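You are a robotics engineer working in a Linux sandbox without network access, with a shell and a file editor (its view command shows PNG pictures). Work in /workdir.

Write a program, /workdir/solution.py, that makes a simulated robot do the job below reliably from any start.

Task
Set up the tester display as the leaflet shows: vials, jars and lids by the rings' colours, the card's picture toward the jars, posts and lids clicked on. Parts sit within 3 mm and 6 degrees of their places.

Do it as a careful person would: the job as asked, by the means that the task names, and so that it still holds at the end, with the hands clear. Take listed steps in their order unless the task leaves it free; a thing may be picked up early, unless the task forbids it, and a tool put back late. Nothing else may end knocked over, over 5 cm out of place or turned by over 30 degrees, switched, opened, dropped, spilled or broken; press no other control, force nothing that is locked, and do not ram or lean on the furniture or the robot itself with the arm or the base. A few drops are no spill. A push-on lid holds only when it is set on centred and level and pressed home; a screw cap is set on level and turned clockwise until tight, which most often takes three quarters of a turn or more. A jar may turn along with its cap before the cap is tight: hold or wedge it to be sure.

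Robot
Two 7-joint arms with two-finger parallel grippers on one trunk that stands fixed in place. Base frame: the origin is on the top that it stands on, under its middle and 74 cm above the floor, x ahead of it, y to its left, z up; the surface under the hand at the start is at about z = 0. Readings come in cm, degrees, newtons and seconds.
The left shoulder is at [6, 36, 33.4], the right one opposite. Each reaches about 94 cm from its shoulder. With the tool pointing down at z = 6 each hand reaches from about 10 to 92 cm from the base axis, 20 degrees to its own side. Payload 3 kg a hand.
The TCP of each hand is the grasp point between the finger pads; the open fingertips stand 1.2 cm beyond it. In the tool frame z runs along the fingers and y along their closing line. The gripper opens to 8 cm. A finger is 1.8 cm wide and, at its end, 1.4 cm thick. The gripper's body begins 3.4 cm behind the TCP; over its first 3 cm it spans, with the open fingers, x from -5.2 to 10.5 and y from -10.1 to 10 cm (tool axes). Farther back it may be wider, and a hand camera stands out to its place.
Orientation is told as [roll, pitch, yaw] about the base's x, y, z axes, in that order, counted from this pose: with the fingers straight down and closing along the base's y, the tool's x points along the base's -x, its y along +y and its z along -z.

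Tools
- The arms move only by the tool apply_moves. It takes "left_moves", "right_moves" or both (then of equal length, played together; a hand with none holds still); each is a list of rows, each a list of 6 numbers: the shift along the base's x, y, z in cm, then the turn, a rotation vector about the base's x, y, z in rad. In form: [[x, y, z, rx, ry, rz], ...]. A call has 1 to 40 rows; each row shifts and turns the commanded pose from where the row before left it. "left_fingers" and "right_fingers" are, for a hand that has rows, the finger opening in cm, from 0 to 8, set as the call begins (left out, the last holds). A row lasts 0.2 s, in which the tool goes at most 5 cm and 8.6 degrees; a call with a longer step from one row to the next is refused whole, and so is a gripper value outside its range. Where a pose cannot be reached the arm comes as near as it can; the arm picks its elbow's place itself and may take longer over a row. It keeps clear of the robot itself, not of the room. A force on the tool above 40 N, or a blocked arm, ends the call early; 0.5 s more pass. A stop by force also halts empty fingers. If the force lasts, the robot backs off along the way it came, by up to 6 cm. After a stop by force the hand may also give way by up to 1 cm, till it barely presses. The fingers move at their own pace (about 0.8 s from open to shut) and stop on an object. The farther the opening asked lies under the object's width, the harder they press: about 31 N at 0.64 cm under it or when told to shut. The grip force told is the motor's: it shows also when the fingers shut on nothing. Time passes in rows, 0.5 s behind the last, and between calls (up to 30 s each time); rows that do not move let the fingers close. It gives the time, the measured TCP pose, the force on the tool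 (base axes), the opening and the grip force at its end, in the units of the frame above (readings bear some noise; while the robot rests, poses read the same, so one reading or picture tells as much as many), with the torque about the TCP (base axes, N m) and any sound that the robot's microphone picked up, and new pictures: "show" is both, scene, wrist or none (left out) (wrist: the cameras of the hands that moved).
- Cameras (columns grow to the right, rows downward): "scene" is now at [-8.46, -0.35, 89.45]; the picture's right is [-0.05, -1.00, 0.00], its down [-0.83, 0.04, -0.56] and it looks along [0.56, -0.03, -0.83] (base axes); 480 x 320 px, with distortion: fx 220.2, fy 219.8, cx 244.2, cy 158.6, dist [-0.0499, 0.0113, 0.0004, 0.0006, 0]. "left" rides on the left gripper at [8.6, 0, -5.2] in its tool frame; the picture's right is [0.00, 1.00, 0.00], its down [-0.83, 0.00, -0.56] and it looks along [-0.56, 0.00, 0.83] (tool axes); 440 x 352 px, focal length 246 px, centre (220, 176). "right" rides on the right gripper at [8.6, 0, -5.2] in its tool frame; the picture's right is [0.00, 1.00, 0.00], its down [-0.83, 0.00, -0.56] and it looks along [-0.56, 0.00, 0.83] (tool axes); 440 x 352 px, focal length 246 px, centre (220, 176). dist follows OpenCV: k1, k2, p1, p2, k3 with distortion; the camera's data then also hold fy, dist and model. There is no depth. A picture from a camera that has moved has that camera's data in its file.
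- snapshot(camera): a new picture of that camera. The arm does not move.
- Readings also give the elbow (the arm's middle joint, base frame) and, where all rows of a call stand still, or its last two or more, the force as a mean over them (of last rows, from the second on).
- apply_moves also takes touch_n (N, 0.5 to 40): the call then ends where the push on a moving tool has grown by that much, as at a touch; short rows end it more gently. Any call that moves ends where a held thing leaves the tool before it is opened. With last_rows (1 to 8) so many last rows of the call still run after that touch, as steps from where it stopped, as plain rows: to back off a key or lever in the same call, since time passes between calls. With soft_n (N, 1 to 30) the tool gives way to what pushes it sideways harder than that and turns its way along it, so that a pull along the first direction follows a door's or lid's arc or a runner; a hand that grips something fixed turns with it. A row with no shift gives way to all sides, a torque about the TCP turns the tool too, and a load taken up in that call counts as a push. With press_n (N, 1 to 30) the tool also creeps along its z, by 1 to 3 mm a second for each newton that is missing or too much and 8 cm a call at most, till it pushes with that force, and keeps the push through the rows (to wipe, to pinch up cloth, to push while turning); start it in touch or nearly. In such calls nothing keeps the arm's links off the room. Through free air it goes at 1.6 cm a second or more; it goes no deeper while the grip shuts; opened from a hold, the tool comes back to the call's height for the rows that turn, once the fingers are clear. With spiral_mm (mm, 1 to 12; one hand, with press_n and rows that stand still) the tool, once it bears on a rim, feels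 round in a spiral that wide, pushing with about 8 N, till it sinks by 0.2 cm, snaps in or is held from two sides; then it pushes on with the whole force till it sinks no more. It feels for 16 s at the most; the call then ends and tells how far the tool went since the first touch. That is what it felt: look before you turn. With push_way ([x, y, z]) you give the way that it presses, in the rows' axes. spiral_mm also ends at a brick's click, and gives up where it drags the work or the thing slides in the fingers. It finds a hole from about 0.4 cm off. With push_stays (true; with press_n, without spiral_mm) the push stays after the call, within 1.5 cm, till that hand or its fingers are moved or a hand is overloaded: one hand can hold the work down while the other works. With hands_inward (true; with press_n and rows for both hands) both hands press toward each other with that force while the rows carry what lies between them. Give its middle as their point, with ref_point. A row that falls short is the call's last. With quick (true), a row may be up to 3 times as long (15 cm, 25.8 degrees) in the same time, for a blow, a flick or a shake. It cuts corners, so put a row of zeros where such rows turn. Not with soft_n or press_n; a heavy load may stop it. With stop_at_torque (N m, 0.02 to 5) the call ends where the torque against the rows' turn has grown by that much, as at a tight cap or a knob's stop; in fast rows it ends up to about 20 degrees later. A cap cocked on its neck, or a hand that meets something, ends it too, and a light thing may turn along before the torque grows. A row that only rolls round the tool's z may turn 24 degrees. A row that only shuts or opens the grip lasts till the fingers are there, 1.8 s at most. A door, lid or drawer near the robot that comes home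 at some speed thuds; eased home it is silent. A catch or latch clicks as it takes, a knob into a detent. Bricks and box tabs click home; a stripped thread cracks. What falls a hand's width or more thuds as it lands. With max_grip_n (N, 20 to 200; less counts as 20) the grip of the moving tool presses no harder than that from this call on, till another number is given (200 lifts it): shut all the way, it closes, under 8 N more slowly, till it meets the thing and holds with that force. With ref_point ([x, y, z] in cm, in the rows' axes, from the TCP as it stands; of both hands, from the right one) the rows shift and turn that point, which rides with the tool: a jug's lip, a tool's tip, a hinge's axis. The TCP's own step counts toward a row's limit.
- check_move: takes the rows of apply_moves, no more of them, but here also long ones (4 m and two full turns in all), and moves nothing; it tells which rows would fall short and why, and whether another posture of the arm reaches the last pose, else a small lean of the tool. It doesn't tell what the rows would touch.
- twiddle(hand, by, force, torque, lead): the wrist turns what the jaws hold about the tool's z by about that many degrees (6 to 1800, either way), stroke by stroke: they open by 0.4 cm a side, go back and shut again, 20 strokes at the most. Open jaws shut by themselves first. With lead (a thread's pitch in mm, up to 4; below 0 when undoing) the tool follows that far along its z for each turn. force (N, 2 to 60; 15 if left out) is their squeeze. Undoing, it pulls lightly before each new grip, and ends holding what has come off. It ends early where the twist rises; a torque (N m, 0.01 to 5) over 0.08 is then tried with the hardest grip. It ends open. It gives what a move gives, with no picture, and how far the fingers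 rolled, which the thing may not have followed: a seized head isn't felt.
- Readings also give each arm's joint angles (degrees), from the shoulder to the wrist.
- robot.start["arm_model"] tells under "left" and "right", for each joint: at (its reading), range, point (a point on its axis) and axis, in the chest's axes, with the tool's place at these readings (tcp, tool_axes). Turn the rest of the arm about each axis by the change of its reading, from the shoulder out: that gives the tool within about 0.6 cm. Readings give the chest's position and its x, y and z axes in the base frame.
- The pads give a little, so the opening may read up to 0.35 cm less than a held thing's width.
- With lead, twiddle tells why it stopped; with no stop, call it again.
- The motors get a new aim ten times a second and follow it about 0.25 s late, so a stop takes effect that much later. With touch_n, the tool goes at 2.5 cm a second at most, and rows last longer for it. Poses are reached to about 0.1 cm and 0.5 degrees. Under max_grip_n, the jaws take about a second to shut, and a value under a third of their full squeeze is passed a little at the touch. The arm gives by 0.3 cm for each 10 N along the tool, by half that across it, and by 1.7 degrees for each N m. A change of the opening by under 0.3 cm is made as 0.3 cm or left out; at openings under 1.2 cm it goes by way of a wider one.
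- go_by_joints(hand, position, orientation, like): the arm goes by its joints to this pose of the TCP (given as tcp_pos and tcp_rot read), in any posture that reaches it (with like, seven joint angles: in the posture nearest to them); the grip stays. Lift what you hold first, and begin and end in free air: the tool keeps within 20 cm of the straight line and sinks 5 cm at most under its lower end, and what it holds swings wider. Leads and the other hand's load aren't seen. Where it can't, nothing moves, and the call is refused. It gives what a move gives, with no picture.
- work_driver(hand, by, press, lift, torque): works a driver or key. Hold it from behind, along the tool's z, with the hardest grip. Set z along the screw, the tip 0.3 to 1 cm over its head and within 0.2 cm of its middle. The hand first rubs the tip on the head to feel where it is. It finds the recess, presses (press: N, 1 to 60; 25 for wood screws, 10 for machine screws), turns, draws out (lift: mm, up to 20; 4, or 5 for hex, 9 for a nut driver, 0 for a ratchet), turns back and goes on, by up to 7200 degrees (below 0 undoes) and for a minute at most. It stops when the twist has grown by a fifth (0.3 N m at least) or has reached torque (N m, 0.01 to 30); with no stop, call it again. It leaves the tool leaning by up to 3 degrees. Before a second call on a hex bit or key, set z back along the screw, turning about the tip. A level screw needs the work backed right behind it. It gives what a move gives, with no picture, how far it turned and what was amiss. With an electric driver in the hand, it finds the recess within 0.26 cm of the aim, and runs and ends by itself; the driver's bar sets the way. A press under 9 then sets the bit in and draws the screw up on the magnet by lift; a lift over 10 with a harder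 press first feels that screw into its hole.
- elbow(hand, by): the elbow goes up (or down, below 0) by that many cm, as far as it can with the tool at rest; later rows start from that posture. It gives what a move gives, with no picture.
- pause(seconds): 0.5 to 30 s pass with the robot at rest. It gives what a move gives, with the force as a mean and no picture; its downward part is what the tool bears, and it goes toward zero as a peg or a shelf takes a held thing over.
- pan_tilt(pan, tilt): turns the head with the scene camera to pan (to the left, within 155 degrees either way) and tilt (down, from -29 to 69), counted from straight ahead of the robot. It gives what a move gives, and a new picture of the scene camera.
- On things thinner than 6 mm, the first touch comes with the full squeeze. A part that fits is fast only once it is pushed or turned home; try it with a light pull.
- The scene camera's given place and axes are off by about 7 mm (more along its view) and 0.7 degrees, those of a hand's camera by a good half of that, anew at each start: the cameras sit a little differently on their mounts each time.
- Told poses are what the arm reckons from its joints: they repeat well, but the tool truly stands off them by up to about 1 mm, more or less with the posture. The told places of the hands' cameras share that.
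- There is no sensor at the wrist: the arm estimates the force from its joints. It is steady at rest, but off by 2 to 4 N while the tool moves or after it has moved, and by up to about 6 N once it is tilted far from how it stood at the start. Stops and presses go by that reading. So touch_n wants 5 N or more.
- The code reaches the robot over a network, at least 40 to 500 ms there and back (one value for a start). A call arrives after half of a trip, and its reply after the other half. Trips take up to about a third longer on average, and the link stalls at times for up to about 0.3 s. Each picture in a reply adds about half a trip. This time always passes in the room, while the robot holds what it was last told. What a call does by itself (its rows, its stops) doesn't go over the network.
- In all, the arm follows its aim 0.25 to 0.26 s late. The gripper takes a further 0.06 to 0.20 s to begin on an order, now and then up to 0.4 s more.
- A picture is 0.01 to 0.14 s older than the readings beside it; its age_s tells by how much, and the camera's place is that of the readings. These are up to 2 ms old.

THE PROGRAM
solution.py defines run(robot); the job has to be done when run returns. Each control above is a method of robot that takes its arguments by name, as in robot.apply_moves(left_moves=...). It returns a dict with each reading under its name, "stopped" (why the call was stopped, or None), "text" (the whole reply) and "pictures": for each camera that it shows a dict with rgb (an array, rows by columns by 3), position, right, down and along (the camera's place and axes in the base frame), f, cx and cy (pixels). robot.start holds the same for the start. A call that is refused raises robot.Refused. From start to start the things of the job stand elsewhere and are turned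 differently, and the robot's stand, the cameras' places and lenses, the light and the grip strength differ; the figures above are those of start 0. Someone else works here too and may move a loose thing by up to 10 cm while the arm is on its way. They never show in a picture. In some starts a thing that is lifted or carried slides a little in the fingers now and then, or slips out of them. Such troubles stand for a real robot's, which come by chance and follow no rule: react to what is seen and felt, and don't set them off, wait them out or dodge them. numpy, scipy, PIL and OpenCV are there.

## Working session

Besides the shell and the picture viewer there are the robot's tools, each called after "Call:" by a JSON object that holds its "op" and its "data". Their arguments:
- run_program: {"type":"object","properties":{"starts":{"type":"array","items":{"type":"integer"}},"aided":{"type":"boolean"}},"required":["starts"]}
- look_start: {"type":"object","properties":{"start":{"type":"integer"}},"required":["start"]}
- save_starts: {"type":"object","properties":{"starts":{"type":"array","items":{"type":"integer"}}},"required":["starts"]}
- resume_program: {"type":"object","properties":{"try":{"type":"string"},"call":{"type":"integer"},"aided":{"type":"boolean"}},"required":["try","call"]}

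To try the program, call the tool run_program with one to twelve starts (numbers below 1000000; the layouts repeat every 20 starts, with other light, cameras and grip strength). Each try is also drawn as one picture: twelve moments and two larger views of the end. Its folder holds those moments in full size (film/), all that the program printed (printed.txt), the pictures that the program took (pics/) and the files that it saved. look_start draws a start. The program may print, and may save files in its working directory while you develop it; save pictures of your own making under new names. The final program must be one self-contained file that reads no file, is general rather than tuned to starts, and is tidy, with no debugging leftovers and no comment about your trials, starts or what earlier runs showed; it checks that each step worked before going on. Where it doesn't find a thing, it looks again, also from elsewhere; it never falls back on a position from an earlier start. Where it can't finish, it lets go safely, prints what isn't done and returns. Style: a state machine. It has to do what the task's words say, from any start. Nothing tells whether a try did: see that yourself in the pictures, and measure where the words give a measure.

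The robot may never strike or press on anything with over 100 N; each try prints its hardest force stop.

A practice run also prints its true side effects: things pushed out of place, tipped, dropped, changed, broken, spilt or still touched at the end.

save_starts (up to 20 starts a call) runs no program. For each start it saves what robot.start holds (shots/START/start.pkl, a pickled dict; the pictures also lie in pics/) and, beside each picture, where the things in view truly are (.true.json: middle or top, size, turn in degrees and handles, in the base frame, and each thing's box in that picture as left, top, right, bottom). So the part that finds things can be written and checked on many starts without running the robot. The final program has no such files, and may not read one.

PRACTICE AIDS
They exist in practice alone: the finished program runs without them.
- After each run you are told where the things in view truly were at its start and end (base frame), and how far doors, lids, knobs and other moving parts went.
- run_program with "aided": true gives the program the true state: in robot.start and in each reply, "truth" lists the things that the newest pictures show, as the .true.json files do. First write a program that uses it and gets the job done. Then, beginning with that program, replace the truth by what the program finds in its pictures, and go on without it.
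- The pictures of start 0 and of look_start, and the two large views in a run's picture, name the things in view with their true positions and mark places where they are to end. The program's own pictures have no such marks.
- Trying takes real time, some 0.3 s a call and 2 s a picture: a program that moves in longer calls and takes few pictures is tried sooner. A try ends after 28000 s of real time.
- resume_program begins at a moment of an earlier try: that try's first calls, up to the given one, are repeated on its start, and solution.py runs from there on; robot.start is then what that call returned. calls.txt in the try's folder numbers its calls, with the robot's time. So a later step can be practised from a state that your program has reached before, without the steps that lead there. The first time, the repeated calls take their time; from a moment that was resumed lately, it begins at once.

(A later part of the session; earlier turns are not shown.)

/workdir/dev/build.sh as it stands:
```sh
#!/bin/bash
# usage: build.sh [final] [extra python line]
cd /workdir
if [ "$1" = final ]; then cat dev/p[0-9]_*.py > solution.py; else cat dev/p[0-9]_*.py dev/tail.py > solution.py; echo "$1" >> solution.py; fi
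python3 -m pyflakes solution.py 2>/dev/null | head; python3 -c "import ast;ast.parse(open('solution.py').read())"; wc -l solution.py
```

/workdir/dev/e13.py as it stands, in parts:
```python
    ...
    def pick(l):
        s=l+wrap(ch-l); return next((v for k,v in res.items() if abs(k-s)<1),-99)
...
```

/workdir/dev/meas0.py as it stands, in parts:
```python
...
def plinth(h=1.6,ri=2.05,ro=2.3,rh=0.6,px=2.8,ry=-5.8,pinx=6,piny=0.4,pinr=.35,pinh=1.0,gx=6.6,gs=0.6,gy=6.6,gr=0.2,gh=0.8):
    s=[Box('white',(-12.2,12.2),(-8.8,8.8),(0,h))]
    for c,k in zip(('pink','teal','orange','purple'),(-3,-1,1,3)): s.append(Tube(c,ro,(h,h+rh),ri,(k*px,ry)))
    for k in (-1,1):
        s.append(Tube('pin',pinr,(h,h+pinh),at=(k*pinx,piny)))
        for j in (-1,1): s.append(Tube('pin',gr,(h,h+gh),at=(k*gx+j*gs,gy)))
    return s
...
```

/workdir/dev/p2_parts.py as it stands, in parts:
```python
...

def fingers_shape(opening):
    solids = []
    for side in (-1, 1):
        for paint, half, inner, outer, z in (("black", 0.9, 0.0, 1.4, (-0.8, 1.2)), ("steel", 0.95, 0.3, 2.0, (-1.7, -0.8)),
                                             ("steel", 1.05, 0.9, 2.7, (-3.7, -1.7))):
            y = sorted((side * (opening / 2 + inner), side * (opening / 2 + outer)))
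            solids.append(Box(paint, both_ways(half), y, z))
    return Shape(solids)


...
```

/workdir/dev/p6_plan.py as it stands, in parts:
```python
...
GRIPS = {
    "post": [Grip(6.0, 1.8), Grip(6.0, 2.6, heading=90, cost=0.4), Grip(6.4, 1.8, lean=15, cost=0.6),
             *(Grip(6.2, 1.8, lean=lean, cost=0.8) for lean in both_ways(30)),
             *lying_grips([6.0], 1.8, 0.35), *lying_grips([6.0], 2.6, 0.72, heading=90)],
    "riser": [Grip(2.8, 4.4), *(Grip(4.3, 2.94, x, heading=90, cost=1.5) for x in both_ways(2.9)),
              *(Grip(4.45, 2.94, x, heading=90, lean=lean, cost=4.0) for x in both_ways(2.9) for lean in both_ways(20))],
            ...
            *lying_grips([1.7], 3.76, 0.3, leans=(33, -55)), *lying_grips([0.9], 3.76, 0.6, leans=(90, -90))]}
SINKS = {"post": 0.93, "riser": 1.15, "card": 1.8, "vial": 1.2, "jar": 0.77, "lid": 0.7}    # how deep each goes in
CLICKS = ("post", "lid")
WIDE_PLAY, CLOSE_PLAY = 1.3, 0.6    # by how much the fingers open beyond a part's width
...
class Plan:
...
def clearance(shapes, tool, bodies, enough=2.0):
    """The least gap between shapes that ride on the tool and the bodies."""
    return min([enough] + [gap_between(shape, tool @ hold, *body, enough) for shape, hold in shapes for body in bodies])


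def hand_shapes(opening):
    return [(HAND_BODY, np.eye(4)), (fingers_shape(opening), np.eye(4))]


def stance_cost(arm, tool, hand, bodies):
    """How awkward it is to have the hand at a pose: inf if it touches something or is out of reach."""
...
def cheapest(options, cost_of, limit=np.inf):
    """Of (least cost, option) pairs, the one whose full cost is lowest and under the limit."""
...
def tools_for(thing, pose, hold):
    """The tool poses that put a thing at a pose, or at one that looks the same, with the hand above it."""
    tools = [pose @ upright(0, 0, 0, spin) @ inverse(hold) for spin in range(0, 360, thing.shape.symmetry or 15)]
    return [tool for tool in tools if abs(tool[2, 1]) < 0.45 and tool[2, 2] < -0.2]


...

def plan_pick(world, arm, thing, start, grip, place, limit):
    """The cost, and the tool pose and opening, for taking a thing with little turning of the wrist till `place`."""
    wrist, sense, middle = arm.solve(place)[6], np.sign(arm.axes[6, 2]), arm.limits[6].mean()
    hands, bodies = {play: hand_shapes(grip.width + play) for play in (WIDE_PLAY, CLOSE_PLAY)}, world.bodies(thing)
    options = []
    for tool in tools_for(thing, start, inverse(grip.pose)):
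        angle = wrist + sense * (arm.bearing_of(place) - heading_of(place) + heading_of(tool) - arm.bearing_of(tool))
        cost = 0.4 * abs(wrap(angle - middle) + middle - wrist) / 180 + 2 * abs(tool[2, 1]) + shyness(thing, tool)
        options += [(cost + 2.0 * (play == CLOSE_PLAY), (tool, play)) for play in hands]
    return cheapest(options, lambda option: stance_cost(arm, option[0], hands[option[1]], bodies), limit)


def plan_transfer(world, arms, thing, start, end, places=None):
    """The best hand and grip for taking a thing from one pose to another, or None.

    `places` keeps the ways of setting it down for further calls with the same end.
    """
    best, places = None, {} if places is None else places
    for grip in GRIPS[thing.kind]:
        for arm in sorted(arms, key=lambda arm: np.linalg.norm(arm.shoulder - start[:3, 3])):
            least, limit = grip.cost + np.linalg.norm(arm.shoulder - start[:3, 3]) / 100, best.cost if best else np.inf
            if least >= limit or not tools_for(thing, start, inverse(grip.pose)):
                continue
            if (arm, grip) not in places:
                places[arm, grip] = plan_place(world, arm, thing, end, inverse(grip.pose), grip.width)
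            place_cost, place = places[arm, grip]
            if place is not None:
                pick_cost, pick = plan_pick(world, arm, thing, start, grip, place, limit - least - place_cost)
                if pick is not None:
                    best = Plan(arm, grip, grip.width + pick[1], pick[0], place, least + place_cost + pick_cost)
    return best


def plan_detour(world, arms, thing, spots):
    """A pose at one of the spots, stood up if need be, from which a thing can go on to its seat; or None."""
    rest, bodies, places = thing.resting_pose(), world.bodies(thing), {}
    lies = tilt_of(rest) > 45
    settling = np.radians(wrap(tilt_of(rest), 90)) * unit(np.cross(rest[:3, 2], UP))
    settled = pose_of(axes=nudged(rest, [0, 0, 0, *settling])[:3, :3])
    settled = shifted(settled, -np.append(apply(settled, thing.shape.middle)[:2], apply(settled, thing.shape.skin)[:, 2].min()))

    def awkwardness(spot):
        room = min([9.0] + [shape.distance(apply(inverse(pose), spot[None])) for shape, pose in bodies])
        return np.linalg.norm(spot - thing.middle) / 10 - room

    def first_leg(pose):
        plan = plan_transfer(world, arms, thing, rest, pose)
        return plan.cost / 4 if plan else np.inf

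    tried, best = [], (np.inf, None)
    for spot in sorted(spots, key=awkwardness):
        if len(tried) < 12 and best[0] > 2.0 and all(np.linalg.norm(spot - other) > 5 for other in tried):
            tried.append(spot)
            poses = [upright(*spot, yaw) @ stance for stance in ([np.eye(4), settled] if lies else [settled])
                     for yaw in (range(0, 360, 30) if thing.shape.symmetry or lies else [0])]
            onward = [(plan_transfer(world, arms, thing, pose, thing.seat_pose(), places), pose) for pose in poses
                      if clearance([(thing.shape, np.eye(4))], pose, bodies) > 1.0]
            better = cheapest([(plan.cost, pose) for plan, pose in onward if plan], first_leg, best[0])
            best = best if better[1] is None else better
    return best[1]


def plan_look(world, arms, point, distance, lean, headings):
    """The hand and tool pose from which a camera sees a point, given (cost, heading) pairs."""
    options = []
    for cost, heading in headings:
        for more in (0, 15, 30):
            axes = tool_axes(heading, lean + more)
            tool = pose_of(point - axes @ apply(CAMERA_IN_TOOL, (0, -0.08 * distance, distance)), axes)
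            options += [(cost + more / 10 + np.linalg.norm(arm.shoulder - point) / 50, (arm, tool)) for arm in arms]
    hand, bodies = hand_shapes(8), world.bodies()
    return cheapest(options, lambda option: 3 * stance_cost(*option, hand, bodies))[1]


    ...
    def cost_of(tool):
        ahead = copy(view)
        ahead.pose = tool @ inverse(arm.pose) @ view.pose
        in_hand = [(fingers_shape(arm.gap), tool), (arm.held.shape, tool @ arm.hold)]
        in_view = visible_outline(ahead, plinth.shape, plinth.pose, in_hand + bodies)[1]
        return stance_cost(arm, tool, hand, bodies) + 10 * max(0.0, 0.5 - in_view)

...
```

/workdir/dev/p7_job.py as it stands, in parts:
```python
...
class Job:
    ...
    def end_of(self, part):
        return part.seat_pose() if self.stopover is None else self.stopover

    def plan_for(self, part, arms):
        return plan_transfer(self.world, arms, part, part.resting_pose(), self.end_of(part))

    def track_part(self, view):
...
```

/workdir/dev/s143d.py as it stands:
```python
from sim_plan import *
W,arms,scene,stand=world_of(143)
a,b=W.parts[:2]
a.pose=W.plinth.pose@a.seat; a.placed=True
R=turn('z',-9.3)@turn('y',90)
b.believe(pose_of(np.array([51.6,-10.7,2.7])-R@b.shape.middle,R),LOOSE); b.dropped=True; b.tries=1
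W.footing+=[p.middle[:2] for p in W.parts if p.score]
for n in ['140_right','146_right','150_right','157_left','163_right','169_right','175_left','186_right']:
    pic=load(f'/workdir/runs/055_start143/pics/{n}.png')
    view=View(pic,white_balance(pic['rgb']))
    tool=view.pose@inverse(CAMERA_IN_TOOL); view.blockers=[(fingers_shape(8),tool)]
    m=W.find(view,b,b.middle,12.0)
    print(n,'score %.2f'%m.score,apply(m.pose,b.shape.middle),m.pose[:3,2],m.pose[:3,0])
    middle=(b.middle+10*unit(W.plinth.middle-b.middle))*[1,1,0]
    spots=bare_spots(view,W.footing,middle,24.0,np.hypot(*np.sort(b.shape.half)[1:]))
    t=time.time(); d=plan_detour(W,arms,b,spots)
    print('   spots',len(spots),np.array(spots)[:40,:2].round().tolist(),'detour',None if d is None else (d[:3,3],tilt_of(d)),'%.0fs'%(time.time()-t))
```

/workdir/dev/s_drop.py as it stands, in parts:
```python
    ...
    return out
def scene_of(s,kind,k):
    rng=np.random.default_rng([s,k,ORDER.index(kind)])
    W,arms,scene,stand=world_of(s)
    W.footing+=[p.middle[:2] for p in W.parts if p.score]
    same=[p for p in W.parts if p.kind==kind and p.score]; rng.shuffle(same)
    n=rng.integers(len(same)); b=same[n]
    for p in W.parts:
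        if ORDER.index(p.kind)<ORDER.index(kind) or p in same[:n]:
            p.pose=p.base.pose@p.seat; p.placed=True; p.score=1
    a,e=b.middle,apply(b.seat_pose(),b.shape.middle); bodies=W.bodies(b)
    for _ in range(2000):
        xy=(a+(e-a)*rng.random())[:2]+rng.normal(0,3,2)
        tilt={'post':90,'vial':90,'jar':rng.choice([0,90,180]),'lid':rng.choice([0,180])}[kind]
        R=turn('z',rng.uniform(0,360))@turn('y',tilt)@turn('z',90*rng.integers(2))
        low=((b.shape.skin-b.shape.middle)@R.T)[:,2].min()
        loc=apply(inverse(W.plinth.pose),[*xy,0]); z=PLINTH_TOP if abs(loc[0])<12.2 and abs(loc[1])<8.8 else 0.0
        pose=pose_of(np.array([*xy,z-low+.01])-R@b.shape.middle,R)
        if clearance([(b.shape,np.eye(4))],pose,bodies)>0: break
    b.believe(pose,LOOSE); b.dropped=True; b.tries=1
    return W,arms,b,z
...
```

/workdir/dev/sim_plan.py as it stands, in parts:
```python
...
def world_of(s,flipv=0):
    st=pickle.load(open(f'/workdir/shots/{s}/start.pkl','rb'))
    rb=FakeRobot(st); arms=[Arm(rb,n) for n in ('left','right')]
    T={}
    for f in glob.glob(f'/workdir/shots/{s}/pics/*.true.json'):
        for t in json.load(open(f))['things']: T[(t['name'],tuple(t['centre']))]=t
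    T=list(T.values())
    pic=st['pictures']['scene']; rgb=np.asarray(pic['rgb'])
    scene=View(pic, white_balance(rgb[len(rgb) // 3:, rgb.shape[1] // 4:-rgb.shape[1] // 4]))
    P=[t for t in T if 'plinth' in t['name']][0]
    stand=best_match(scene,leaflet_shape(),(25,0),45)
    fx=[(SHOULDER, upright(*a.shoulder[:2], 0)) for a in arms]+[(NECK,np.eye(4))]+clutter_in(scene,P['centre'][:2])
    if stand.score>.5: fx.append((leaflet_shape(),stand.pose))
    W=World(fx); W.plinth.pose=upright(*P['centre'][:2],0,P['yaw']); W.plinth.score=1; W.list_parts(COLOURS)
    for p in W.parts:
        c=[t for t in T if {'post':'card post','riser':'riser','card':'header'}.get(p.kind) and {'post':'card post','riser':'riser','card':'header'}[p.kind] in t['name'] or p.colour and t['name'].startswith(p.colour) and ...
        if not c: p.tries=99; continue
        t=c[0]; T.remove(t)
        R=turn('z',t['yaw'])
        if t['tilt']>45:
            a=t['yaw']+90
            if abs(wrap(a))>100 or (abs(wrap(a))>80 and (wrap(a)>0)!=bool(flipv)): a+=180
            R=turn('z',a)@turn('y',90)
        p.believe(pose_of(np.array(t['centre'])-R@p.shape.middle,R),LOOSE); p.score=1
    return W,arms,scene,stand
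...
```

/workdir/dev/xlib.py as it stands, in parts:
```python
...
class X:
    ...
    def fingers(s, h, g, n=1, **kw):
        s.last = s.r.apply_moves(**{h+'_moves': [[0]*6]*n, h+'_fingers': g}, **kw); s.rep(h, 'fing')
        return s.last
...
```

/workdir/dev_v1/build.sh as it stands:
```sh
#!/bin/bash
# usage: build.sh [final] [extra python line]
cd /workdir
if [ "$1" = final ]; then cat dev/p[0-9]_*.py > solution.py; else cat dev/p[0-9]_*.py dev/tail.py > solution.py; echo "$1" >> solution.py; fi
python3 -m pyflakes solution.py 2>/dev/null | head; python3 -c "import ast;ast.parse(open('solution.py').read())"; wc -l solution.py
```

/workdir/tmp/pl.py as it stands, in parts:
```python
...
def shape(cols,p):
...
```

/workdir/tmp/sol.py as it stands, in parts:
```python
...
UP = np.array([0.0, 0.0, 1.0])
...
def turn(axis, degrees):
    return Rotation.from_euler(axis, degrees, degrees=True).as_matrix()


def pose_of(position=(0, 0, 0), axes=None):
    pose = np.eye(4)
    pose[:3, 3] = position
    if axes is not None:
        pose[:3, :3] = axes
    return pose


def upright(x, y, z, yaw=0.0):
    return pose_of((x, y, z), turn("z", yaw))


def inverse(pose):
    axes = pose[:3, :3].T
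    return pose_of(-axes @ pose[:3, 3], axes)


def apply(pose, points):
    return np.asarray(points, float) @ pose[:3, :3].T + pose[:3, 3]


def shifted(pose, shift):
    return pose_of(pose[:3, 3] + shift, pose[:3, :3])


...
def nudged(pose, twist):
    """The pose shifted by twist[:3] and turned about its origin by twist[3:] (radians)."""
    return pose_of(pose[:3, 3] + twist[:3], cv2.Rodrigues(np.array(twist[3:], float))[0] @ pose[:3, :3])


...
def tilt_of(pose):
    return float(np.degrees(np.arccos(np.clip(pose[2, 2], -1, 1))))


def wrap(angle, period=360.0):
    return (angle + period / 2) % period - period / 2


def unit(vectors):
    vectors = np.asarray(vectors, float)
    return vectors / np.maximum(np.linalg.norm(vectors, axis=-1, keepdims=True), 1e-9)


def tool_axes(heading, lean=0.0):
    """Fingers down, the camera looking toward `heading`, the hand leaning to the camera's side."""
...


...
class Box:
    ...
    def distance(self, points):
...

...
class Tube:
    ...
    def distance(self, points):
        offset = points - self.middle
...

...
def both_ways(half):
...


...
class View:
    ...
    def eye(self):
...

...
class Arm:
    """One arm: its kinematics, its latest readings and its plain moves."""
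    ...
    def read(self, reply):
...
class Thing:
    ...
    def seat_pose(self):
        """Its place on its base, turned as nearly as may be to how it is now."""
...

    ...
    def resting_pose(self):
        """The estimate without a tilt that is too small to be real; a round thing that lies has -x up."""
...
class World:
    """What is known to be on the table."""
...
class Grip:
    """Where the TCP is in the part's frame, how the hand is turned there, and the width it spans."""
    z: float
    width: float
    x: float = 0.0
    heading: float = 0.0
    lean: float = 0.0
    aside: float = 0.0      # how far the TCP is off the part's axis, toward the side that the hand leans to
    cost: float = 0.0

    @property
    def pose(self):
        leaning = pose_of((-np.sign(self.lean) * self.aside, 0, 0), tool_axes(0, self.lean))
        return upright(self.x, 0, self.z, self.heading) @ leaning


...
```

```bash
cd /workdir/dev && mkdir -p ../tmp/dev054 && cp p[0-9]_*.py ../tmp/dev054/ && python3 - <<'EOF'
def sub(f,a,b):
    s=open(f).read(); assert s.count(a)==1,(f,a,s.count(a)); open(f,'w').write(s.replace(a,b))
sub('p2_parts.py','def fingers_shape(opening):','@cache\ndef fingers_shape(opening):')
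sub('p6_plan.py','''def plan_transfer(world, arms, thing, start, end, places=None):''','''def plan_transfer(world, arms, thing, start, end, places=None, grips=None):''')
sub('p6_plan.py','''    for grip in GRIPS[thing.kind]:
        for arm in sorted(''','''    for grip in grips or GRIPS[thing.kind]:
        for arm in sorted(''')
sub('p6_plan.py','''def plan_detour(world, arms, thing, spots):''','''def free_grips(world, arms, thing):
    """The grips by which some hand can take a thing where it rests."""
    rest, bodies = thing.resting_pose(), world.bodies(thing)
    return [grip for grip in GRIPS[thing.kind]
            if any(np.isfinite(stance_cost(arm, tool, hand_shapes(grip.width + play), bodies))
                   for tool in tools_for(thing, rest, inverse(grip.pose)) for arm in arms for play in (CLOSE_PLAY, WIDE_PLAY))]


def plan_detour(world, arms, thing, spots):''')
sub('p6_plan.py','''    rest, bodies, places = thing.resting_pose(), world.bodies(thing), {}
    lies =''','''    rest, bodies, places, grips = thing.resting_pose(), world.bodies(thing), {}, free_grips(world, arms, thing)
    if not grips:
        return None
    lies =''')
sub('p6_plan.py','plan = plan_transfer(world, arms, thing, rest, pose)\n','plan = plan_transfer(world, arms, thing, rest, pose, grips=grips)\n')
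EOF
python3 -c "import lib"; (timeout 3000 python3 s_drop.py post,vial,jar,lid 3 old > /workdir/tmp/drop_old.log 2>&1 &) ; sleep 540; wc -l /workdir/tmp/drop_old.txt; grep False /workdir/tmp/drop_old.txt
```

```text
42 /workdir/tmp/drop_old.txt
((1, 'post', 0), False, [], ([36.4, -12.9, 0.9], 90, 0.0), 0.31928168)
((16, 'post', 0), False, [], ([46.8, 10.3, 1.3], 90, 0.0), 0.32383518999999694)
((18, 'post', 0), False, [('other', 0), ('other', 0)], ([11.8, 18.5, 0.9], 90, 0.0), 8.409941038)
((2, 'vial', 0), False, [], ([60.0, -11.9, 1.1], 90, 0.0), 0.5168031100000121)
((3, 'vial', 0), False, [], ([53.1, -14.4, 2.5], 90, 1.4), 1.2937588899999923)
((9, 'vial', 0), False, [], ([54.8, -6.4, 1.1], 90, 0.0), 0.5184857600000043)
((11, 'vial', 0), False, [], ([51.5, -20.4, 1.1], 90, 0.0), 0.5273962499999811)
((12, 'vial', 0), False, [], ([47.2, -7.5, 2.5], 90, 1.4), 1.2294261399999868)
((15, 'vial', 0), False, [], ([63.6, -6.2, 1.1], 90, 0.0), 0.5265032099999871)
((19, 'vial', 0), False, [], ([59.7, -18.9, 2.5], 90, 1.4), 1.4133308400000146)
```

```bash
sleep 300; wc -l /workdir/tmp/drop_old.txt; tail -n +41 /workdir/tmp/drop_old.txt | cut -c1-130; echo; head -40 /workdir/tmp/drop_old.txt | grep True | cut -c1-130
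```

```text
42 /workdir/tmp/drop_old.txt
((19, 'vial', 0), False, [], ([59.7, -18.9, 2.5], 90, 1.4), 1.4133308400000146)
((1, 'jar', 0), True, [], ([67.4, 13.5, 1.6], 0, 0.0), 0)

((0, 'post', 0), True, [('other', 0)], ([57.2, 24.5, 0.9], 90, 0.0), 4.111899899)
((2, 'post', 0), True, [('self', 90)], ([45.5, 23.5, 0.9], 90, 0.0), 4.631166319)
((4, 'post', 0), True, [], ([55.7, 9.5, 0.9], 90, 0.0), 0)
((5, 'post', 0), True, [], ([43.9, 48.5, 0.9], 90, 0.0), 0)
((3, 'post', 0), True, [('other', 0), ('self', 90)], ([52.0, 18.5, 0.9], 90, 0.0), 7.218966858000002)
((6, 'post', 0), True, [('other', 0), ('self', 0)], ([44.3, 41.6, 1.3], 90, 0.0), 15.470878205)
((7, 'post', 0), True, [('other', 0), ('other', 0)], ([48.1, 24.2, 0.9], 90, 0.0), 8.598035547999999)
((9, 'post', 0), True, [], ([59.5, 47.8, 0.9], 90, 0.0), 0)
((8, 'post', 0), True, [('self', 90)], ([49.3, 28.0, 1.3], 90, 0.0), 2.818214089999998)
((11, 'post', 0), True, [], ([50.9, 8.9, 0.9], 90, 0.0), 0)
((10, 'post', 0), True, [('other', 0), ('self', 0)], ([53.4, 15.2, 0.9], 90, 0.0), 3.639993169000004)
((12, 'post', 0), True, [('self', 90)], ([50.5, 34.0, 1.3], 90, 0.0), 2.752865598999996)
((14, 'post', 0), True, [], ([45.1, 16.0, 1.3], 90, 0.0), 0)
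((15, 'post', 0), True, [], ([41.2, 9.6, 2.3], 90, 1.4), 0)
((13, 'post', 0), True, [('self', 0)], ([39.5, 37.2, 1.3], 90, 0.0), 2.4192424000000017)
((17, 'post', 0), True, [('other', 0), ('self', 90)], ([56.0, 24.0, 1.3], 90, 0.0), 5.160316918999996)
((19, 'post', 0), True, [('self', 90)], ([49.5, 9.7, 0.9], 90, 0.0), 6.910176998000004)
((1, 'vial', 0), True, [], ([68.3, -37.7, 1.1], 90, 0.0), 0)
((0, 'vial', 0), True, [('self', 90)], ([56.7, -43.8, 1.1], 90, 0.0), 23.242147702999993)
((5, 'vial', 0), True, [('other', 0), ('self', 90)], ([56.0, -17.3, 1.1], 90, 0.0), 20.638113434000005)
((6, 'vial', 0), True, [], ([57.3, -13.4, 1.1], 90, 0.0), 0)
((7, 'vial', 0), True, [], ([57.5, -28.5, 1.1], 90, 0.0), 0)
((8, 'vial', 0), True, [], ([56.3, -36.5, 1.1], 90, 0.0), 0)
((4, 'vial', 0), True, [('self', 90)], ([61.6, -40.6, 1.1], 90, 0.0), 49.746692616999994)
((10, 'vial', 0), True, [], ([48.2, -34.6, 1.1], 90, 0.0), 0)
((13, 'vial', 0), True, [], ([56.4, -47.0, 1.1], 90, 0.0), 0)
((14, 'vial', 0), True, [], ([44.2, -31.2, 1.1], 90, 0.0), 0)
((17, 'vial', 0), True, [], ([61.2, -5.7, 1.1], 90, 0.0), 0)
((16, 'vial', 0), True, [('other', 0)], ([51.8, -22.9, 1.1], 90, 0.0), 2.782674118999978)
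((18, 'vial', 0), True, [], ([68.8, -10.9, 1.1], 90, 0.0), 0)
((0, 'jar', 0), True, [], ([51.7, 16.6, 1.6], 0, 0.0), 0)
```

```bash
cd /workdir && md5sum solution.py; ps aux | grep s_drop | grep -v grep | awk '{print $2,$10}'; wc -l tmp/drop_old.txt; tail -n +42 tmp/drop_old.txt | cut -c1-130; cat tmp/drop_old.log; diff <(cat tmp/dev054/p*.py) <(cat dev/p[0-9]_*.py)
```

```text
9800cca63cb7e99f0c9b44f499fa3d99  solution.py
42 tmp/drop_old.txt
((1, 'jar', 0), True, [], ([67.4, 13.5, 1.6], 0, 0.0), 0)
multiprocessing.pool.RemoteTraceback: 
"""
Traceback (most recent call last):
  File "/workdir/dev/s_drop.py", line 37, in trial
    if plan_transfer(W,arms,part,part.resting_pose(),part.seat_pose()): return job,True,path,where,worst
       ~~~~~~~~~~~~~^^^^^^^^^^^^^^^^^^^^^^^^^^^^^^^^^^^^^^^^^^^^^^^^^^
  File "/workdir/tmp/sol.py", line 1527, in plan_transfer
    places[arm, grip] = plan_place(world, arm, thing, end, inverse(grip.pose), grip.width)
                        ~~~~~~~~~~^^^^^^^^^^^^^^^^^^^^^^^^^^^^^^^^^^^^^^^^^^^^^^^^^^^^^^^^
  File "/workdir/tmp/sol.py", line 1495, in plan_place
    cost, tools = plan_hand_over(arm, hold, TAKINGS[thing.kind])
                  ~~~~~~~~~~~~~~^^^^^^^^^^^^^^^^^^^^^^^^^^^^^^^^
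  File "/workdir/tmp/sol.py", line 1488, in plan_hand_over
    return cheapest(options, lambda tools: stance_cost(giver, tools[0], hand, [])
  File "/workdir/tmp/sol.py", line 1460, in cheapest
    cost = least + cost_of(option)
                   ~~~~~~~^^^^^^^^
  File "/workdir/tmp/sol.py", line 1489, in <lambda>
    + stance_cost(giver.other, tools[1], hand, [(shape, tools[0]) for shape, _ in hand]))
      ~~~~~~~~~~~^^^^^^^^^^^^^^^^^^^^^^^^^^^^^^^^^^^^^^^^^^^^^^^^^^^^^^^^^^^^^^^^^^^^^^^
  File "/workdir/tmp/sol.py", line 1442, in stance_cost
    postures = [arm.solve(shifted(tool, lift * UP)) for lift in (0, 8)]
                ^^^^^^^^^
AttributeError: 'NoneType' object has no attribute 'solve'
"""

The above exception was the direct cause of the following exception:

Traceback (most recent call last):
  File "/workdir/dev/s_drop.py", line 53, in <module>
    for r in pool.imap_unordered(trial,jobs,1): print(r,file=f,flush=True)
             ~~~~~~~~~~~~~~~~~~~^^^^^^^^^^^^^^
AttributeError: 'NoneType' object has no attribute 'solve'
338a339
> @cache
1514c1515
< def plan_transfer(world, arms, thing, start, end, places=None):
---
> def plan_transfer(world, arms, thing, start, end, places=None, grips=None):
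1520c1521
<     for grip in GRIPS[thing.kind]:
---
>     for grip in grips or GRIPS[thing.kind]:
1534a1536,1543
> def free_grips(world, arms, thing):
>     """The grips by which some hand can take a thing where it rests."""
>     rest, bodies = thing.resting_pose(), world.bodies(thing)
>     return [grip for grip in GRIPS[thing.kind]
>             if any(np.isfinite(stance_cost(arm, tool, hand_shapes(grip.width + play), bodies))
>                    for tool in tools_for(thing, rest, inverse(grip.pose)) for arm in arms for play in (CLOSE_PLAY, WIDE_PLAY))]
> 
> 
1537c1546,1548
<     rest, bodies, places = thing.resting_pose(), world.bodies(thing), {}
---
>     rest, bodies, places, grips = thing.resting_pose(), world.bodies(thing), {}, free_grips(world, arms, thing)
>     if not grips:
>         return None
1548c1559
<         plan = plan_transfer(world, arms, thing, rest, pose)
---
>         plan = plan_transfer(world, arms, thing, rest, pose, grips=grips)
```

```bash
cd /workdir/dev && python3 - <<'EOF'
s=open('sim_plan.py').read()
s=s.replace("arms=[Arm(rb,n) for n in ('left','right')]\n","arms=[Arm(rb,n) for n in ('left','right')]; arms[1].other,arms[0].other=arms\n")
open('sim_plan.py','w').write(s)
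s=open('s_drop.py').read()
s=s.replace("W,arms,scene,stand=world_of(s)\n","W,arms=fresh(s)\n").replace("def scene_of(","""_W={}
def fresh(s):
    from copy import copy
    if s not in _W: _W[s]=world_of(s)[:2]
    W0,arms=_W[s]; W=World(W0.fixtures); W.plinth.pose=W0.plinth.pose; W.plinth.score=1
    m={W0.plinth:W.plinth}
    for p in W0.parts:
        q=copy(p); q.base=m[p.base]; m[p]=q; W.parts.append(q)
    return W,arms
def scene_of(""")
open('s_drop.py','w').write(s)
EOF
cat > s_free.py <<'EOF'
from s_drop import *
def one(job):
    s,kinds,n=job; out=[]
    for kind in kinds:
        for k in range(n):
            W,arms,b,z=scene_of(s,kind,k)
            g=free_grips(W,arms,b); how='free' if g else 'none'
            if not g:
                loose=[o for o in W.parts if o.score and o.colour and not o.placed and o is not b and np.linalg.norm(o.middle-b.middle)<b.shape.radius+4.5]
                for o in loose: o.pose=None
                if loose and free_grips(W,arms,b): how='cleared'
            loc=inverse(W.plinth.pose)@b.pose
            out.append((s,kind,k,how,apply(loc,b.shape.middle).round(1).tolist(),round(tilt_of(b.pose)),round(float(np.degrees(np.arctan2(loc[1,2],loc[0,2]))))))
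    return out
if __name__=='__main__':
    kinds=sys.argv[1].split(','); n=int(sys.argv[2])
    with Pool(2) as pool: res=sum(pool.map(one,[(s,kinds,n) for s in range(20)],1),[])
    for kind in kinds:
        r=[x for x in res if x[1]==kind]
        print(kind,{h:sum(x[3]==h for x in r) for h in ('free','cleared','none')})
        for x in r:
            if x[3]=='none': print('   ',x[0],x[2],*x[4:])
EOF
time timeout 570 python3 s_free.py post,vial,jar,lid 4
```

```text
post {'free': 56, 'cleared': 15, 'none': 9}
    1 0 [12.5, 14.7, 0.9] 90 -57
    4 2 [6.2, -11.3, 1.3] 90 6
    4 3 [10.0, -0.1, 2.7] 90 -42
    8 1 [8.6, 1.5, 2.3] 90 -100
    11 1 [8.6, -1.5, 2.7] 90 -162
    16 0 [6.5, -12.2, 1.3] 90 31
    16 2 [10.3, -11.6, 0.9] 90 11
    18 0 [-33.0, -17.8, 0.9] 90 -114
    18 3 [-32.3, -22.3, 0.9] 90 116
vial {'free': 51, 'cleared': 7, 'none': 22}
    0 2 [17.3, 1.9, 1.1] 90 -158
    1 2 [-13.3, 13.4, 1.1] 90 -39
    1 3 [-1.4, 6.5, 2.5] 90 -165
    2 0 [12.0, 12.7, 1.1] 90 -87
    2 1 [16.2, 6.8, 1.1] 90 144
    3 0 [0.5, 8.2, 2.5] 90 -96
    3 1 [-6.8, 16.0, 1.1] 90 -59
    3 3 [-9.1, 15.4, 1.1] 90 -9
    6 2 [2.2, 13.6, 1.1] 90 -74
    7 2 [-2.0, 15.2, 1.1] 90 -110
    9 0 [-14.5, -4.3, 1.1] 90 75
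    9 3 [-15.5, -8.5, 1.1] 90 138
    10 2 [16.1, -2.6, 1.1] 90 46
    10 3 [17.6, 8.9, 1.1] 90 -96
    11 0 [-6.0, 12.1, 1.1] 90 29
    11 1 [-8.6, 16.1, 1.1] 90 57
    11 2 [-3.3, 8.7, 2.5] 90 -125
    12 0 [0.7, 8.0, 2.5] 90 102
    14 1 [-16.5, 5.7, 1.1] 90 9
    15 0 [-15.3, 9.8, 1.1] 90 11
    16 2 [-6.6, 15.9, 1.1] 90 33
    19 0 [-10.8, 7.7, 2.5] 90 -51
jar {'free': 68, 'cleared': 0, 'none': 12}
    0 1 [-14.4, 8.4, 1.9] 90 79
    0 2 [-12.8, 12.8, 1.9] 90 173
    5 3 [-5.1, -11.0, 1.9] 90 173
    10 1 [-14.2, 8.7, 1.9] 90 161
    13 0 [1.2, 11.7, 1.6] 0 0
    13 1 [-0.6, 11.8, 1.9] 90 63
    13 3 [10.7, 12.7, 1.9] 90 -30
    17 0 [1.5, 11.3, 1.6] 180 155
    17 1 [-2.3, 5.7, 3.0] 0 0
    17 2 [-3.8, 16.3, 1.9] 90 175
    17 3 [7.0, 12.7, 1.6] 180 149
    18 3 [-17.9, -0.6, 1.9] 90 105
lid {'free': 71, 'cleared': 0, 'none': 9}
    8 0 [15.3, 9.3, 0.7] 0 0
    8 2 [15.3, 4.7, 0.7] 0 0
    9 1 [14.4, 9.1, 0.7] 0 0
    13 0 [-10.2, 13.1, 0.7] 0 0
    13 1 [-7.6, 12.3, 0.7] 180 -65
    14 0 [10.3, 6.9, 2.1] 0 0
    14 1 [11.0, 11.4, 0.7] 180 -50
    14 3 [9.7, 12.2, 0.7] 0 0
    17 0 [-7.8, 10.9, 0.7] 180 169
real	0m59.941s
user	1m49.436s
sys	0m0.237s
```

```bash
cd /workdir/dev && python3 - <<'EOF'
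def sub(f,a,b):
    s=open(f).read(); assert s.count(a)==1,(f,a,s.count(a)); open(f,'w').write(s.replace(a,b))
sub('p6_plan.py','''    cost: float = 0.0

    @property
    def pose(self):
        leaning = pose_of((-np.sign(self.lean) * self.aside, 0, 0), tool_axes(0, self.lean))
''','''    cost: float = 0.0
    roll: float = 0.0       # about the fingers: at 90 they take a lying part by its two ends

    @property
    def pose(self):
        leaning = pose_of((-np.sign(self.lean) * self.aside, 0, 0), tool_axes(0, self.lean) @ turn("z", self.roll))
''')
EOF
cat > s_cand.py <<'EOF'
from s_drop import *
import sol
CAND={'post':[Grip(z,w,0,h,l,a,5) for w,h,a in ((1.8,0,.35),(2.6,90,.72)) for z in (7,6,4,2,1) for l in (90,-90,70,-70,110,-110,130,50)],
 'vial':[Grip(z,w,0,0,l,a,5) for z,w,a in ((1.0,2.2,.55),(2.2,2.2,.55),(3.3,2.2,.55),(5.4,1.44,.45)) for l in (90,-90,65,-70,-110,115,135,45)]+[Grip(3.14,6.28,0,0,90,.55,5,r) for r in (90,-90)],
 'jar':[Grip(2.45,3.74,lean=l) for l in (22,27,-30,-50)]+[Grip(.3,3.74,lean=180+l) for l in (22,27,-30,-50)]+[Grip(1.55,3.1,0,0,90,.6,5,r) for r in (90,-90)]+[Grip(1.2,3.74,0,0,l,.6) for l in (60,-70,135,-110)],
 'lid':[Grip(1.65,3.76,lean=l) for l in (22,-30,-45)]+[Grip(-.35,3.76,lean=180+l) for l in (22,-30,-45)]}
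def one(job):
    s,kinds,n=job; out=[]
    for kind in kinds:
        for k in range(n):
            W,arms,b,z=scene_of(s,kind,k)
            if free_grips(W,arms,b): continue
            for o in W.parts:
                if o.score and o.colour and not o.placed and o is not b and np.linalg.norm(o.middle-b.middle)<b.shape.radius+4.5: o.pose=None
            if free_grips(W,arms,b): continue
            old=GRIPS[kind]; GRIPS[kind]=CAND[kind]; g=free_grips(W,arms,b); GRIPS[kind]=old
            out.append((s,kind,k,{CAND[kind].index(x) for x in g}))
    return out
if __name__=='__main__':
    kinds=sys.argv[1].split(','); n=int(sys.argv[2])
    with Pool(2) as pool: res=sum(pool.map(one,[(s,kinds,n) for s in range(20)],1),[])
    for kind in kinds:
        r=[x[3] for x in res if x[1]==kind]; print(kind,'stuck',len(r),'of',20*n,'; still stuck with all candidates',sum(not x for x in r))
        while any(r):
            c=np.bincount([i for x in r for i in x]); i=c.argmax(); print('    +',c[i],CAND[kind][i]); r=[x for x in r if i not in x]
EOF
time timeout 575 python3 s_cand.py post,vial,jar,lid 14
```

```text
post stuck 46 of 280 ; still stuck with all candidates 9
    + 15 Grip(z=2, width=1.8, x=0, heading=0, lean=-90, aside=0.35, cost=5, roll=0.0)
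    + 14 Grip(z=1, width=2.6, x=0, heading=90, lean=-110, aside=0.72, cost=5, roll=0.0)
    + 3 Grip(z=7, width=1.8, x=0, heading=0, lean=90, aside=0.35, cost=5, roll=0.0)
    + 2 Grip(z=1, width=1.8, x=0, heading=0, lean=70, aside=0.35, cost=5, roll=0.0)
    + 2 Grip(z=7, width=2.6, x=0, heading=90, lean=90, aside=0.72, cost=5, roll=0.0)
    + 1 Grip(z=4, width=2.6, x=0, heading=90, lean=110, aside=0.72, cost=5, roll=0.0)
vial stuck 79 of 280 ; still stuck with all candidates 34
    + 31 Grip(z=3.14, width=6.28, x=0, heading=0, lean=90, aside=0.55, cost=5, roll=90)
    + 8 Grip(z=1.0, width=2.2, x=0, heading=0, lean=-110, aside=0.55, cost=5, roll=0.0)
    + 3 Grip(z=3.14, width=6.28, x=0, heading=0, lean=90, aside=0.55, cost=5, roll=-90)
    + 2 Grip(z=5.4, width=1.44, x=0, heading=0, lean=-90, aside=0.45, cost=5, roll=0.0)
    + 1 Grip(z=1.0, width=2.2, x=0, heading=0, lean=115, aside=0.55, cost=5, roll=0.0)
jar stuck 27 of 280 ; still stuck with all candidates 6
    + 8 Grip(z=1.55, width=3.1, x=0, heading=0, lean=90, aside=0.6, cost=5, roll=90)
    + 4 Grip(z=2.45, width=3.74, x=0.0, heading=0.0, lean=27, aside=0.0, cost=0.0, roll=0.0)
    + 4 Grip(z=0.3, width=3.74, x=0.0, heading=0.0, lean=207, aside=0.0, cost=0.0, roll=0.0)
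    + 2 Grip(z=1.2, width=3.74, x=0, heading=0, lean=60, aside=0.6, cost=0.0, roll=0.0)
    + 1 Grip(z=0.3, width=3.74, x=0.0, heading=0.0, lean=150, aside=0.0, cost=0.0, roll=0.0)
    + 1 Grip(z=1.55, width=3.1, x=0, heading=0, lean=90, aside=0.6, cost=5, roll=-90)
    + 1 Grip(z=1.2, width=3.74, x=0, heading=0, lean=-70, aside=0.6, cost=0.0, roll=0.0)
lid stuck 17 of 280 ; still stuck with all candidates 6
    + 6 Grip(z=-0.35, width=3.76, x=0.0, heading=0.0, lean=202, aside=0.0, cost=0.0, roll=0.0)
    + 5 Grip(z=1.65, width=3.76, x=0.0, heading=0.0, lean=-45, aside=0.0, cost=0.0, roll=0.0)
real	4m56.497s
user	9m35.308s
sys	0m0.302s
```

```bash
cd /workdir/dev && python3 - <<'EOF'
def sub(f,a,b):
    s=open(f).read(); assert s.count(a)==1,(f,a,s.count(a)); open(f,'w').write(s.replace(a,b))
sub('p6_plan.py','''SINKS = {''','''TIGHT_GRIPS = {     # these serve only to get a part out of a tight corner
    "post": [Grip(z, width, 0, heading, lean, aside, 2.5) for width, heading, aside in ((1.8, 0, 0.35), (2.6, 90, 0.72))
             for z, lean in ((4.0, 90), (4.0, -90), (2.0, 90), (2.0, -90), (1.5, 70), (1.5, -110))],
    "vial": [*(Grip(1.2, 2.2, lean=lean, aside=0.55, cost=2.5) for lean in (90, -90, 70, -110)),
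             *(Grip(3.14, 6.28, lean=90, aside=0.55, cost=2.5, roll=roll) for roll in both_ways(90))],
    "jar": [Grip(2.45, 3.74, lean=27, cost=2.5), Grip(0.3, 3.74, lean=207, cost=2.5),
            *(Grip(1.2, 3.74, lean=lean, aside=0.6, cost=2.5) for lean in (60, -70))],
    "lid": [Grip(1.65, 3.76, lean=22, cost=2.5), Grip(1.65, 3.76, lean=-45, cost=3.0), Grip(-0.35, 3.76, lean=202, cost=2.5)]}
SINKS = {''')
sub('p6_plan.py','''    return cheapest(options, lambda option: stance_cost(arm, option[0], hands[option[1]], bodies), limit)
''','''    return cheapest(options, lambda option: pick_cost(arm, thing, grip, *option, bodies), limit)
''')
sub('p6_plan.py','''    hands, bodies = {play: hand_shapes(grip.width + play) for play in (WIDE_PLAY, CLOSE_PLAY)}, world.bodies(thing)
    options = []
''','''    options, bodies = [], world.bodies(thing)
''')
sub('p6_plan.py','''(tool, play)) for play in hands]''','''(tool, play)) for play in (WIDE_PLAY, CLOSE_PLAY)]''')
sub('p6_plan.py','''def plan_pick(world''','''def pick_cost(arm, thing, grip, tool, play, bodies):
    """As `stance_cost`, for taking a thing: inf also if something hangs over it or over the fingers."""
    cost, lifted = stance_cost(arm, tool, hand_shapes(grip.width + play), bodies), shifted(tool, 9.0 * UP)
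    shapes = [(fingers_shape(8), np.eye(4)), (thing.shape, inverse(grip.pose))]
    return cost if np.isfinite(cost) and clearance(shapes, lifted, bodies, 0.2) > 0.1 else np.inf


def plan_pick(world''')
sub('p6_plan.py','''                pick_cost, pick = plan_pick(world, arm, thing, start, grip, place, limit - least - place_cost)
                if pick is not None:
                    best = Plan(arm, grip, grip.width + pick[1], pick[0], place, least + place_cost + pick_cost)
''','''                cost, pick = plan_pick(world, arm, thing, start, grip, place, limit - least - place_cost)
                if pick is not None:
                    best = Plan(arm, grip, grip.width + pick[1], pick[0], place, least + place_cost + cost)
''')
s=open('p6_plan.py').read()
a,b=s.index('def free_grips('),s.index('def plan_look(')
s=s[:a]+'''def all_grips(thing):
    return GRIPS[thing.kind] + TIGHT_GRIPS.get(thing.kind, [])


def free_grips(world, arms, thing, pose, grips):
    """Those of the grips by which some hand can take a thing at a pose."""
    bodies = world.bodies(thing)
    return [grip for grip in grips if any(np.isfinite(pick_cost(arm, thing, grip, tool, CLOSE_PLAY, bodies))
                                          for tool in tools_for(thing, pose, inverse(grip.pose)) for arm in arms)]


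def plan_detour(world, arms, thing, spots):
    """A pose at one of the spots from which a thing can go on to its seat, else one that frees more grips; or None."""
    rest, bodies, places = thing.resting_pose(), world.bodies(thing), {}
    grips, usual, lies = free_grips(world, arms, thing, rest, all_grips(thing)), GRIPS[thing.kind], tilt_of(rest) > 45
    if not grips:
        return None
    settling = np.radians(wrap(tilt_of(rest), 90)) * unit(np.cross(rest[:3, 2], UP))
    settled = pose_of(axes=nudged(rest, [0, 0, 0, *settling])[:3, :3])
    settled = shifted(settled, -np.append(apply(settled, thing.shape.middle)[:2], apply(settled, thing.shape.skin)[:, 2].min()))

    def awkwardness(spot):
        room = min([9.0] + [shape.distance(apply(inverse(pose), spot[None])) for shape, pose in bodies])
        return np.linalg.norm(spot - thing.middle) / 10 - room

    def first_leg(pose):
        plan = plan_transfer(world, arms, thing, rest, pose, grips=grips)
        return plan.cost / 4 if plan else np.inf

    def last_leg(pose):
        plan = plan_transfer(world, arms, thing, pose, thing.seat_pose(), places)
        return plan.cost if plan else np.inf

    def tightness(pose):
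        gained = len(free_grips(world, arms, thing, pose, usual)) - sum(grip in usual for grip in grips)
        return 3 / gained if gained > 0 else np.inf

    def best_pose(stances, cost_of):
        tried, best = [], (np.inf, None)
        for spot in sorted(spots, key=awkwardness):
            if len(tried) < 12 and best[0] > 2.0 and all(np.linalg.norm(spot - other) > 5 for other in tried):
                tried.append(spot)
                poses = [upright(*spot, yaw) @ stance for stance in stances
                         for yaw in (range(0, 360, 30) if thing.shape.symmetry or tilt_of(stance) > 45 else [0])]
                poses = [pose for pose in poses if clearance([(thing.shape, np.eye(4))], pose, bodies) > 1.0]
                better = cheapest([(cost_of(pose), pose) for pose in poses], first_leg, best[0])
                best = best if better[1] is None else better
        return best[1]

    pose = best_pose([np.eye(4), settled] if lies else [settled], last_leg)
    return best_pose([settled], tightness) if pose is None and lies else pose


'''+s[b:]
open('p6_plan.py','w').write(s)
sub('p7_job.py','''        return plan_transfer(self.world, arms, part, part.resting_pose(), self.end_of(part))
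''','''        grips = GRIPS[part.kind] if self.stopover is None else all_grips(part)
        return plan_transfer(self.world, arms, part, part.resting_pose(), self.end_of(part), grips=grips)
''')
EOF
python3 s143d.py | cut -c1-60,200-2000 | grep -o 'detour.*'; sed -n '/^def plan_transfer/,/^def all_grips/p' p6_plan.py
```

```text
detour (array([32.14, -9.22,  1.3 ]), 89.99999999999999) 2s
detour (array([31.58,  1.41,  1.3 ]), 89.99999999999999) 2s
detour (array([ 32.14, -19.22,   1.3 ]), 89.99999999999999) 3s
detour (array([ 63.43, -25.03,   1.3 ]), 89.99999999999999) 4s
detour (array([ 63.43, -25.03,   1.3 ]), 89.99999999999999) 4s
detour (array([64.64,  5.78,  1.3 ]), 89.99999999999999) 2s
def plan_transfer(world, arms, thing, start, end, places=None, grips=None):
    """The best hand and grip for taking a thing from one pose to another, or None.

    `places` keeps the ways of setting it down for further calls with the same end.
    """
    best, places = None, {} if places is None else places
    for grip in grips or GRIPS[thing.kind]:
        for arm in sorted(arms, key=lambda arm: np.linalg.norm(arm.shoulder - start[:3, 3])):
            least, limit = grip.cost + np.linalg.norm(arm.shoulder - start[:3, 3]) / 100, best.cost if best else np.inf
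            if least >= limit or not tools_for(thing, start, inverse(grip.pose)):
                continue
            if (arm, grip) not in places:
                places[arm, grip] = plan_place(world, arm, thing, end, inverse(grip.pose), grip.width)
            place_cost, place = places[arm, grip]
            if place is not None:
                cost, pick = plan_pick(world, arm, thing, start, grip, place, limit - least - place_cost)
                if pick is not None:
                    best = Plan(arm, grip, grip.width + pick[1], pick[0], place, least + place_cost + cost)
    return best


def all_grips(thing):
```

```bash
cd /workdir/dev && python3 -c "import lib" && sed -i 's/def plan_detour(world, arms, thing, spots):/def plan_detour(world, arms, thing, spots):/' tail.py && ./build.sh "" && sed -i 's/Pool(2)/Pool(1)/' s_drop.py && (timeout 6000 python3 s_drop.py post,vial,jar,lid 1 new > /workdir/tmp/drop_new.log 2>&1 &); cat lg.sh
```

```text
2397 solution.py
#!/bin/bash
# lg.sh RUN  : context before each trouble
f=$(ls -d /workdir/runs/$1*|head -1)/log.txt
grep -n -B${2:-4} "!! TROUBLE" $f | cut -c1-${3:-190} | head -${4:-40}
```

Call:
{"op": "run_program", "data": {"starts": [143]}}

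```text
start 143: the program ran to its end; ended at 915 s after 506 calls; force stops 0; side effects: none; picture: runs/057_start143/film.png
truly, at the start (base frame, cm): display plinth middle [54.0, -6.2, 1.3], turned 177.0 degrees; display riser middle [49.1, -42.2, 2.6], turned 21.0 degrees; header card middle [35.8, -35.0, 4.8], turned 89.0 degrees; pink serum vial middle [65.7, -32.9, 3.2], turned 168.0 degrees; pink cream jar middle [58.8, 13.0, 2.2], turned 125.0 degrees; teal serum vial middle [67.4, -48.5, 3.2], turned 119.0 degrees; teal cream jar middle [67.2, 25.3, 1.6], turned -176.0 degrees; orange serum vial middle [54.2, -29.6, 3.8], turned 10.0 degrees; orange cream jar middle [51.4, 13.3, 2.2], turned -147.0 degrees; purple serum vial middle [66.1, -42.4, 3.2], turned -77.0 degrees; purple cream jar middle [52.0, 22.7, 2.2], turned 90.0 degrees; card post middle [41.0, 30.5, 4.6], turned 90.0 degrees; card post middle [52.0, 30.5, 4.6], turned 90.0 degrees; pink jar lid middle [38.0, 22.7, 1.3], turned 90.0 degrees; teal jar lid middle [38.0, 15.5, 1.3], turned 90.0 degrees; orange jar lid middle [45.0, 22.7, 1.3], turned 90.0 degrees
truly, at the end (base frame, cm): display plinth middle [54.0, -6.3, 1.3], turned 178.0 degrees; display riser middle [53.9, -7.7, 3.4], turned -2.0 degrees; header card middle [53.6, -13.4, 11.8], turned 178.0 degrees; pink serum vial middle [62.7, -8.0, 7.4], turned -117.0 degrees; pink cream jar middle [62.9, -1.2, 3.0], turned 125.0 degrees; teal serum vial middle [56.8, -7.8, 7.4], turned 165.0 degrees; teal cream jar middle [57.1, -1.0, 3.0], turned 157.0 degrees; orange serum vial middle [51.0, -7.5, 7.4], turned -20.0 degrees; orange cream jar middle [51.2, -0.7, 3.0], turned -149.0 degrees; purple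 serum vial middle [45.2, -7.3, 7.4], turned -47.0 degrees; purple cream jar middle [45.6, -0.4, 3.0], turned 12.0 degrees; card post middle [60.6, -13.7, 5.4], turned 177.0 degrees; card post middle [46.7, -13.1, 5.4], turned 178.0 degrees; pink jar lid middle [62.9, -1.2, 4.5], turned 60.0 degrees; teal jar lid middle [57.1, -1.0, 4.5], turned 120.0 degrees; orange jar lid middle [51.2, -0.7, 4.5], turned -179.0 degrees
post: set
post: set
riser: set
card: set
orange vial: set
pink vial: set
purple vial: set
teal vial: set
carry (purple jar): the left hand was stopped: stopped in row 3 (left hand): the held thing left the tool; the commanded pose is now the measured one
purple jar: set
pink jar: set
orange jar: set
teal jar: set
approach (purple lid): it is not where it was
carry (orange lid): the left hand was stopped: stopped in row 3 (left hand): the held thing left the tool; the commanded pose is now the measured one
orange lid: set
purple lid: set
pink lid: set
teal lid: set
The display is set up.
calls 506 pics 117 sim 915s real 1129s
```

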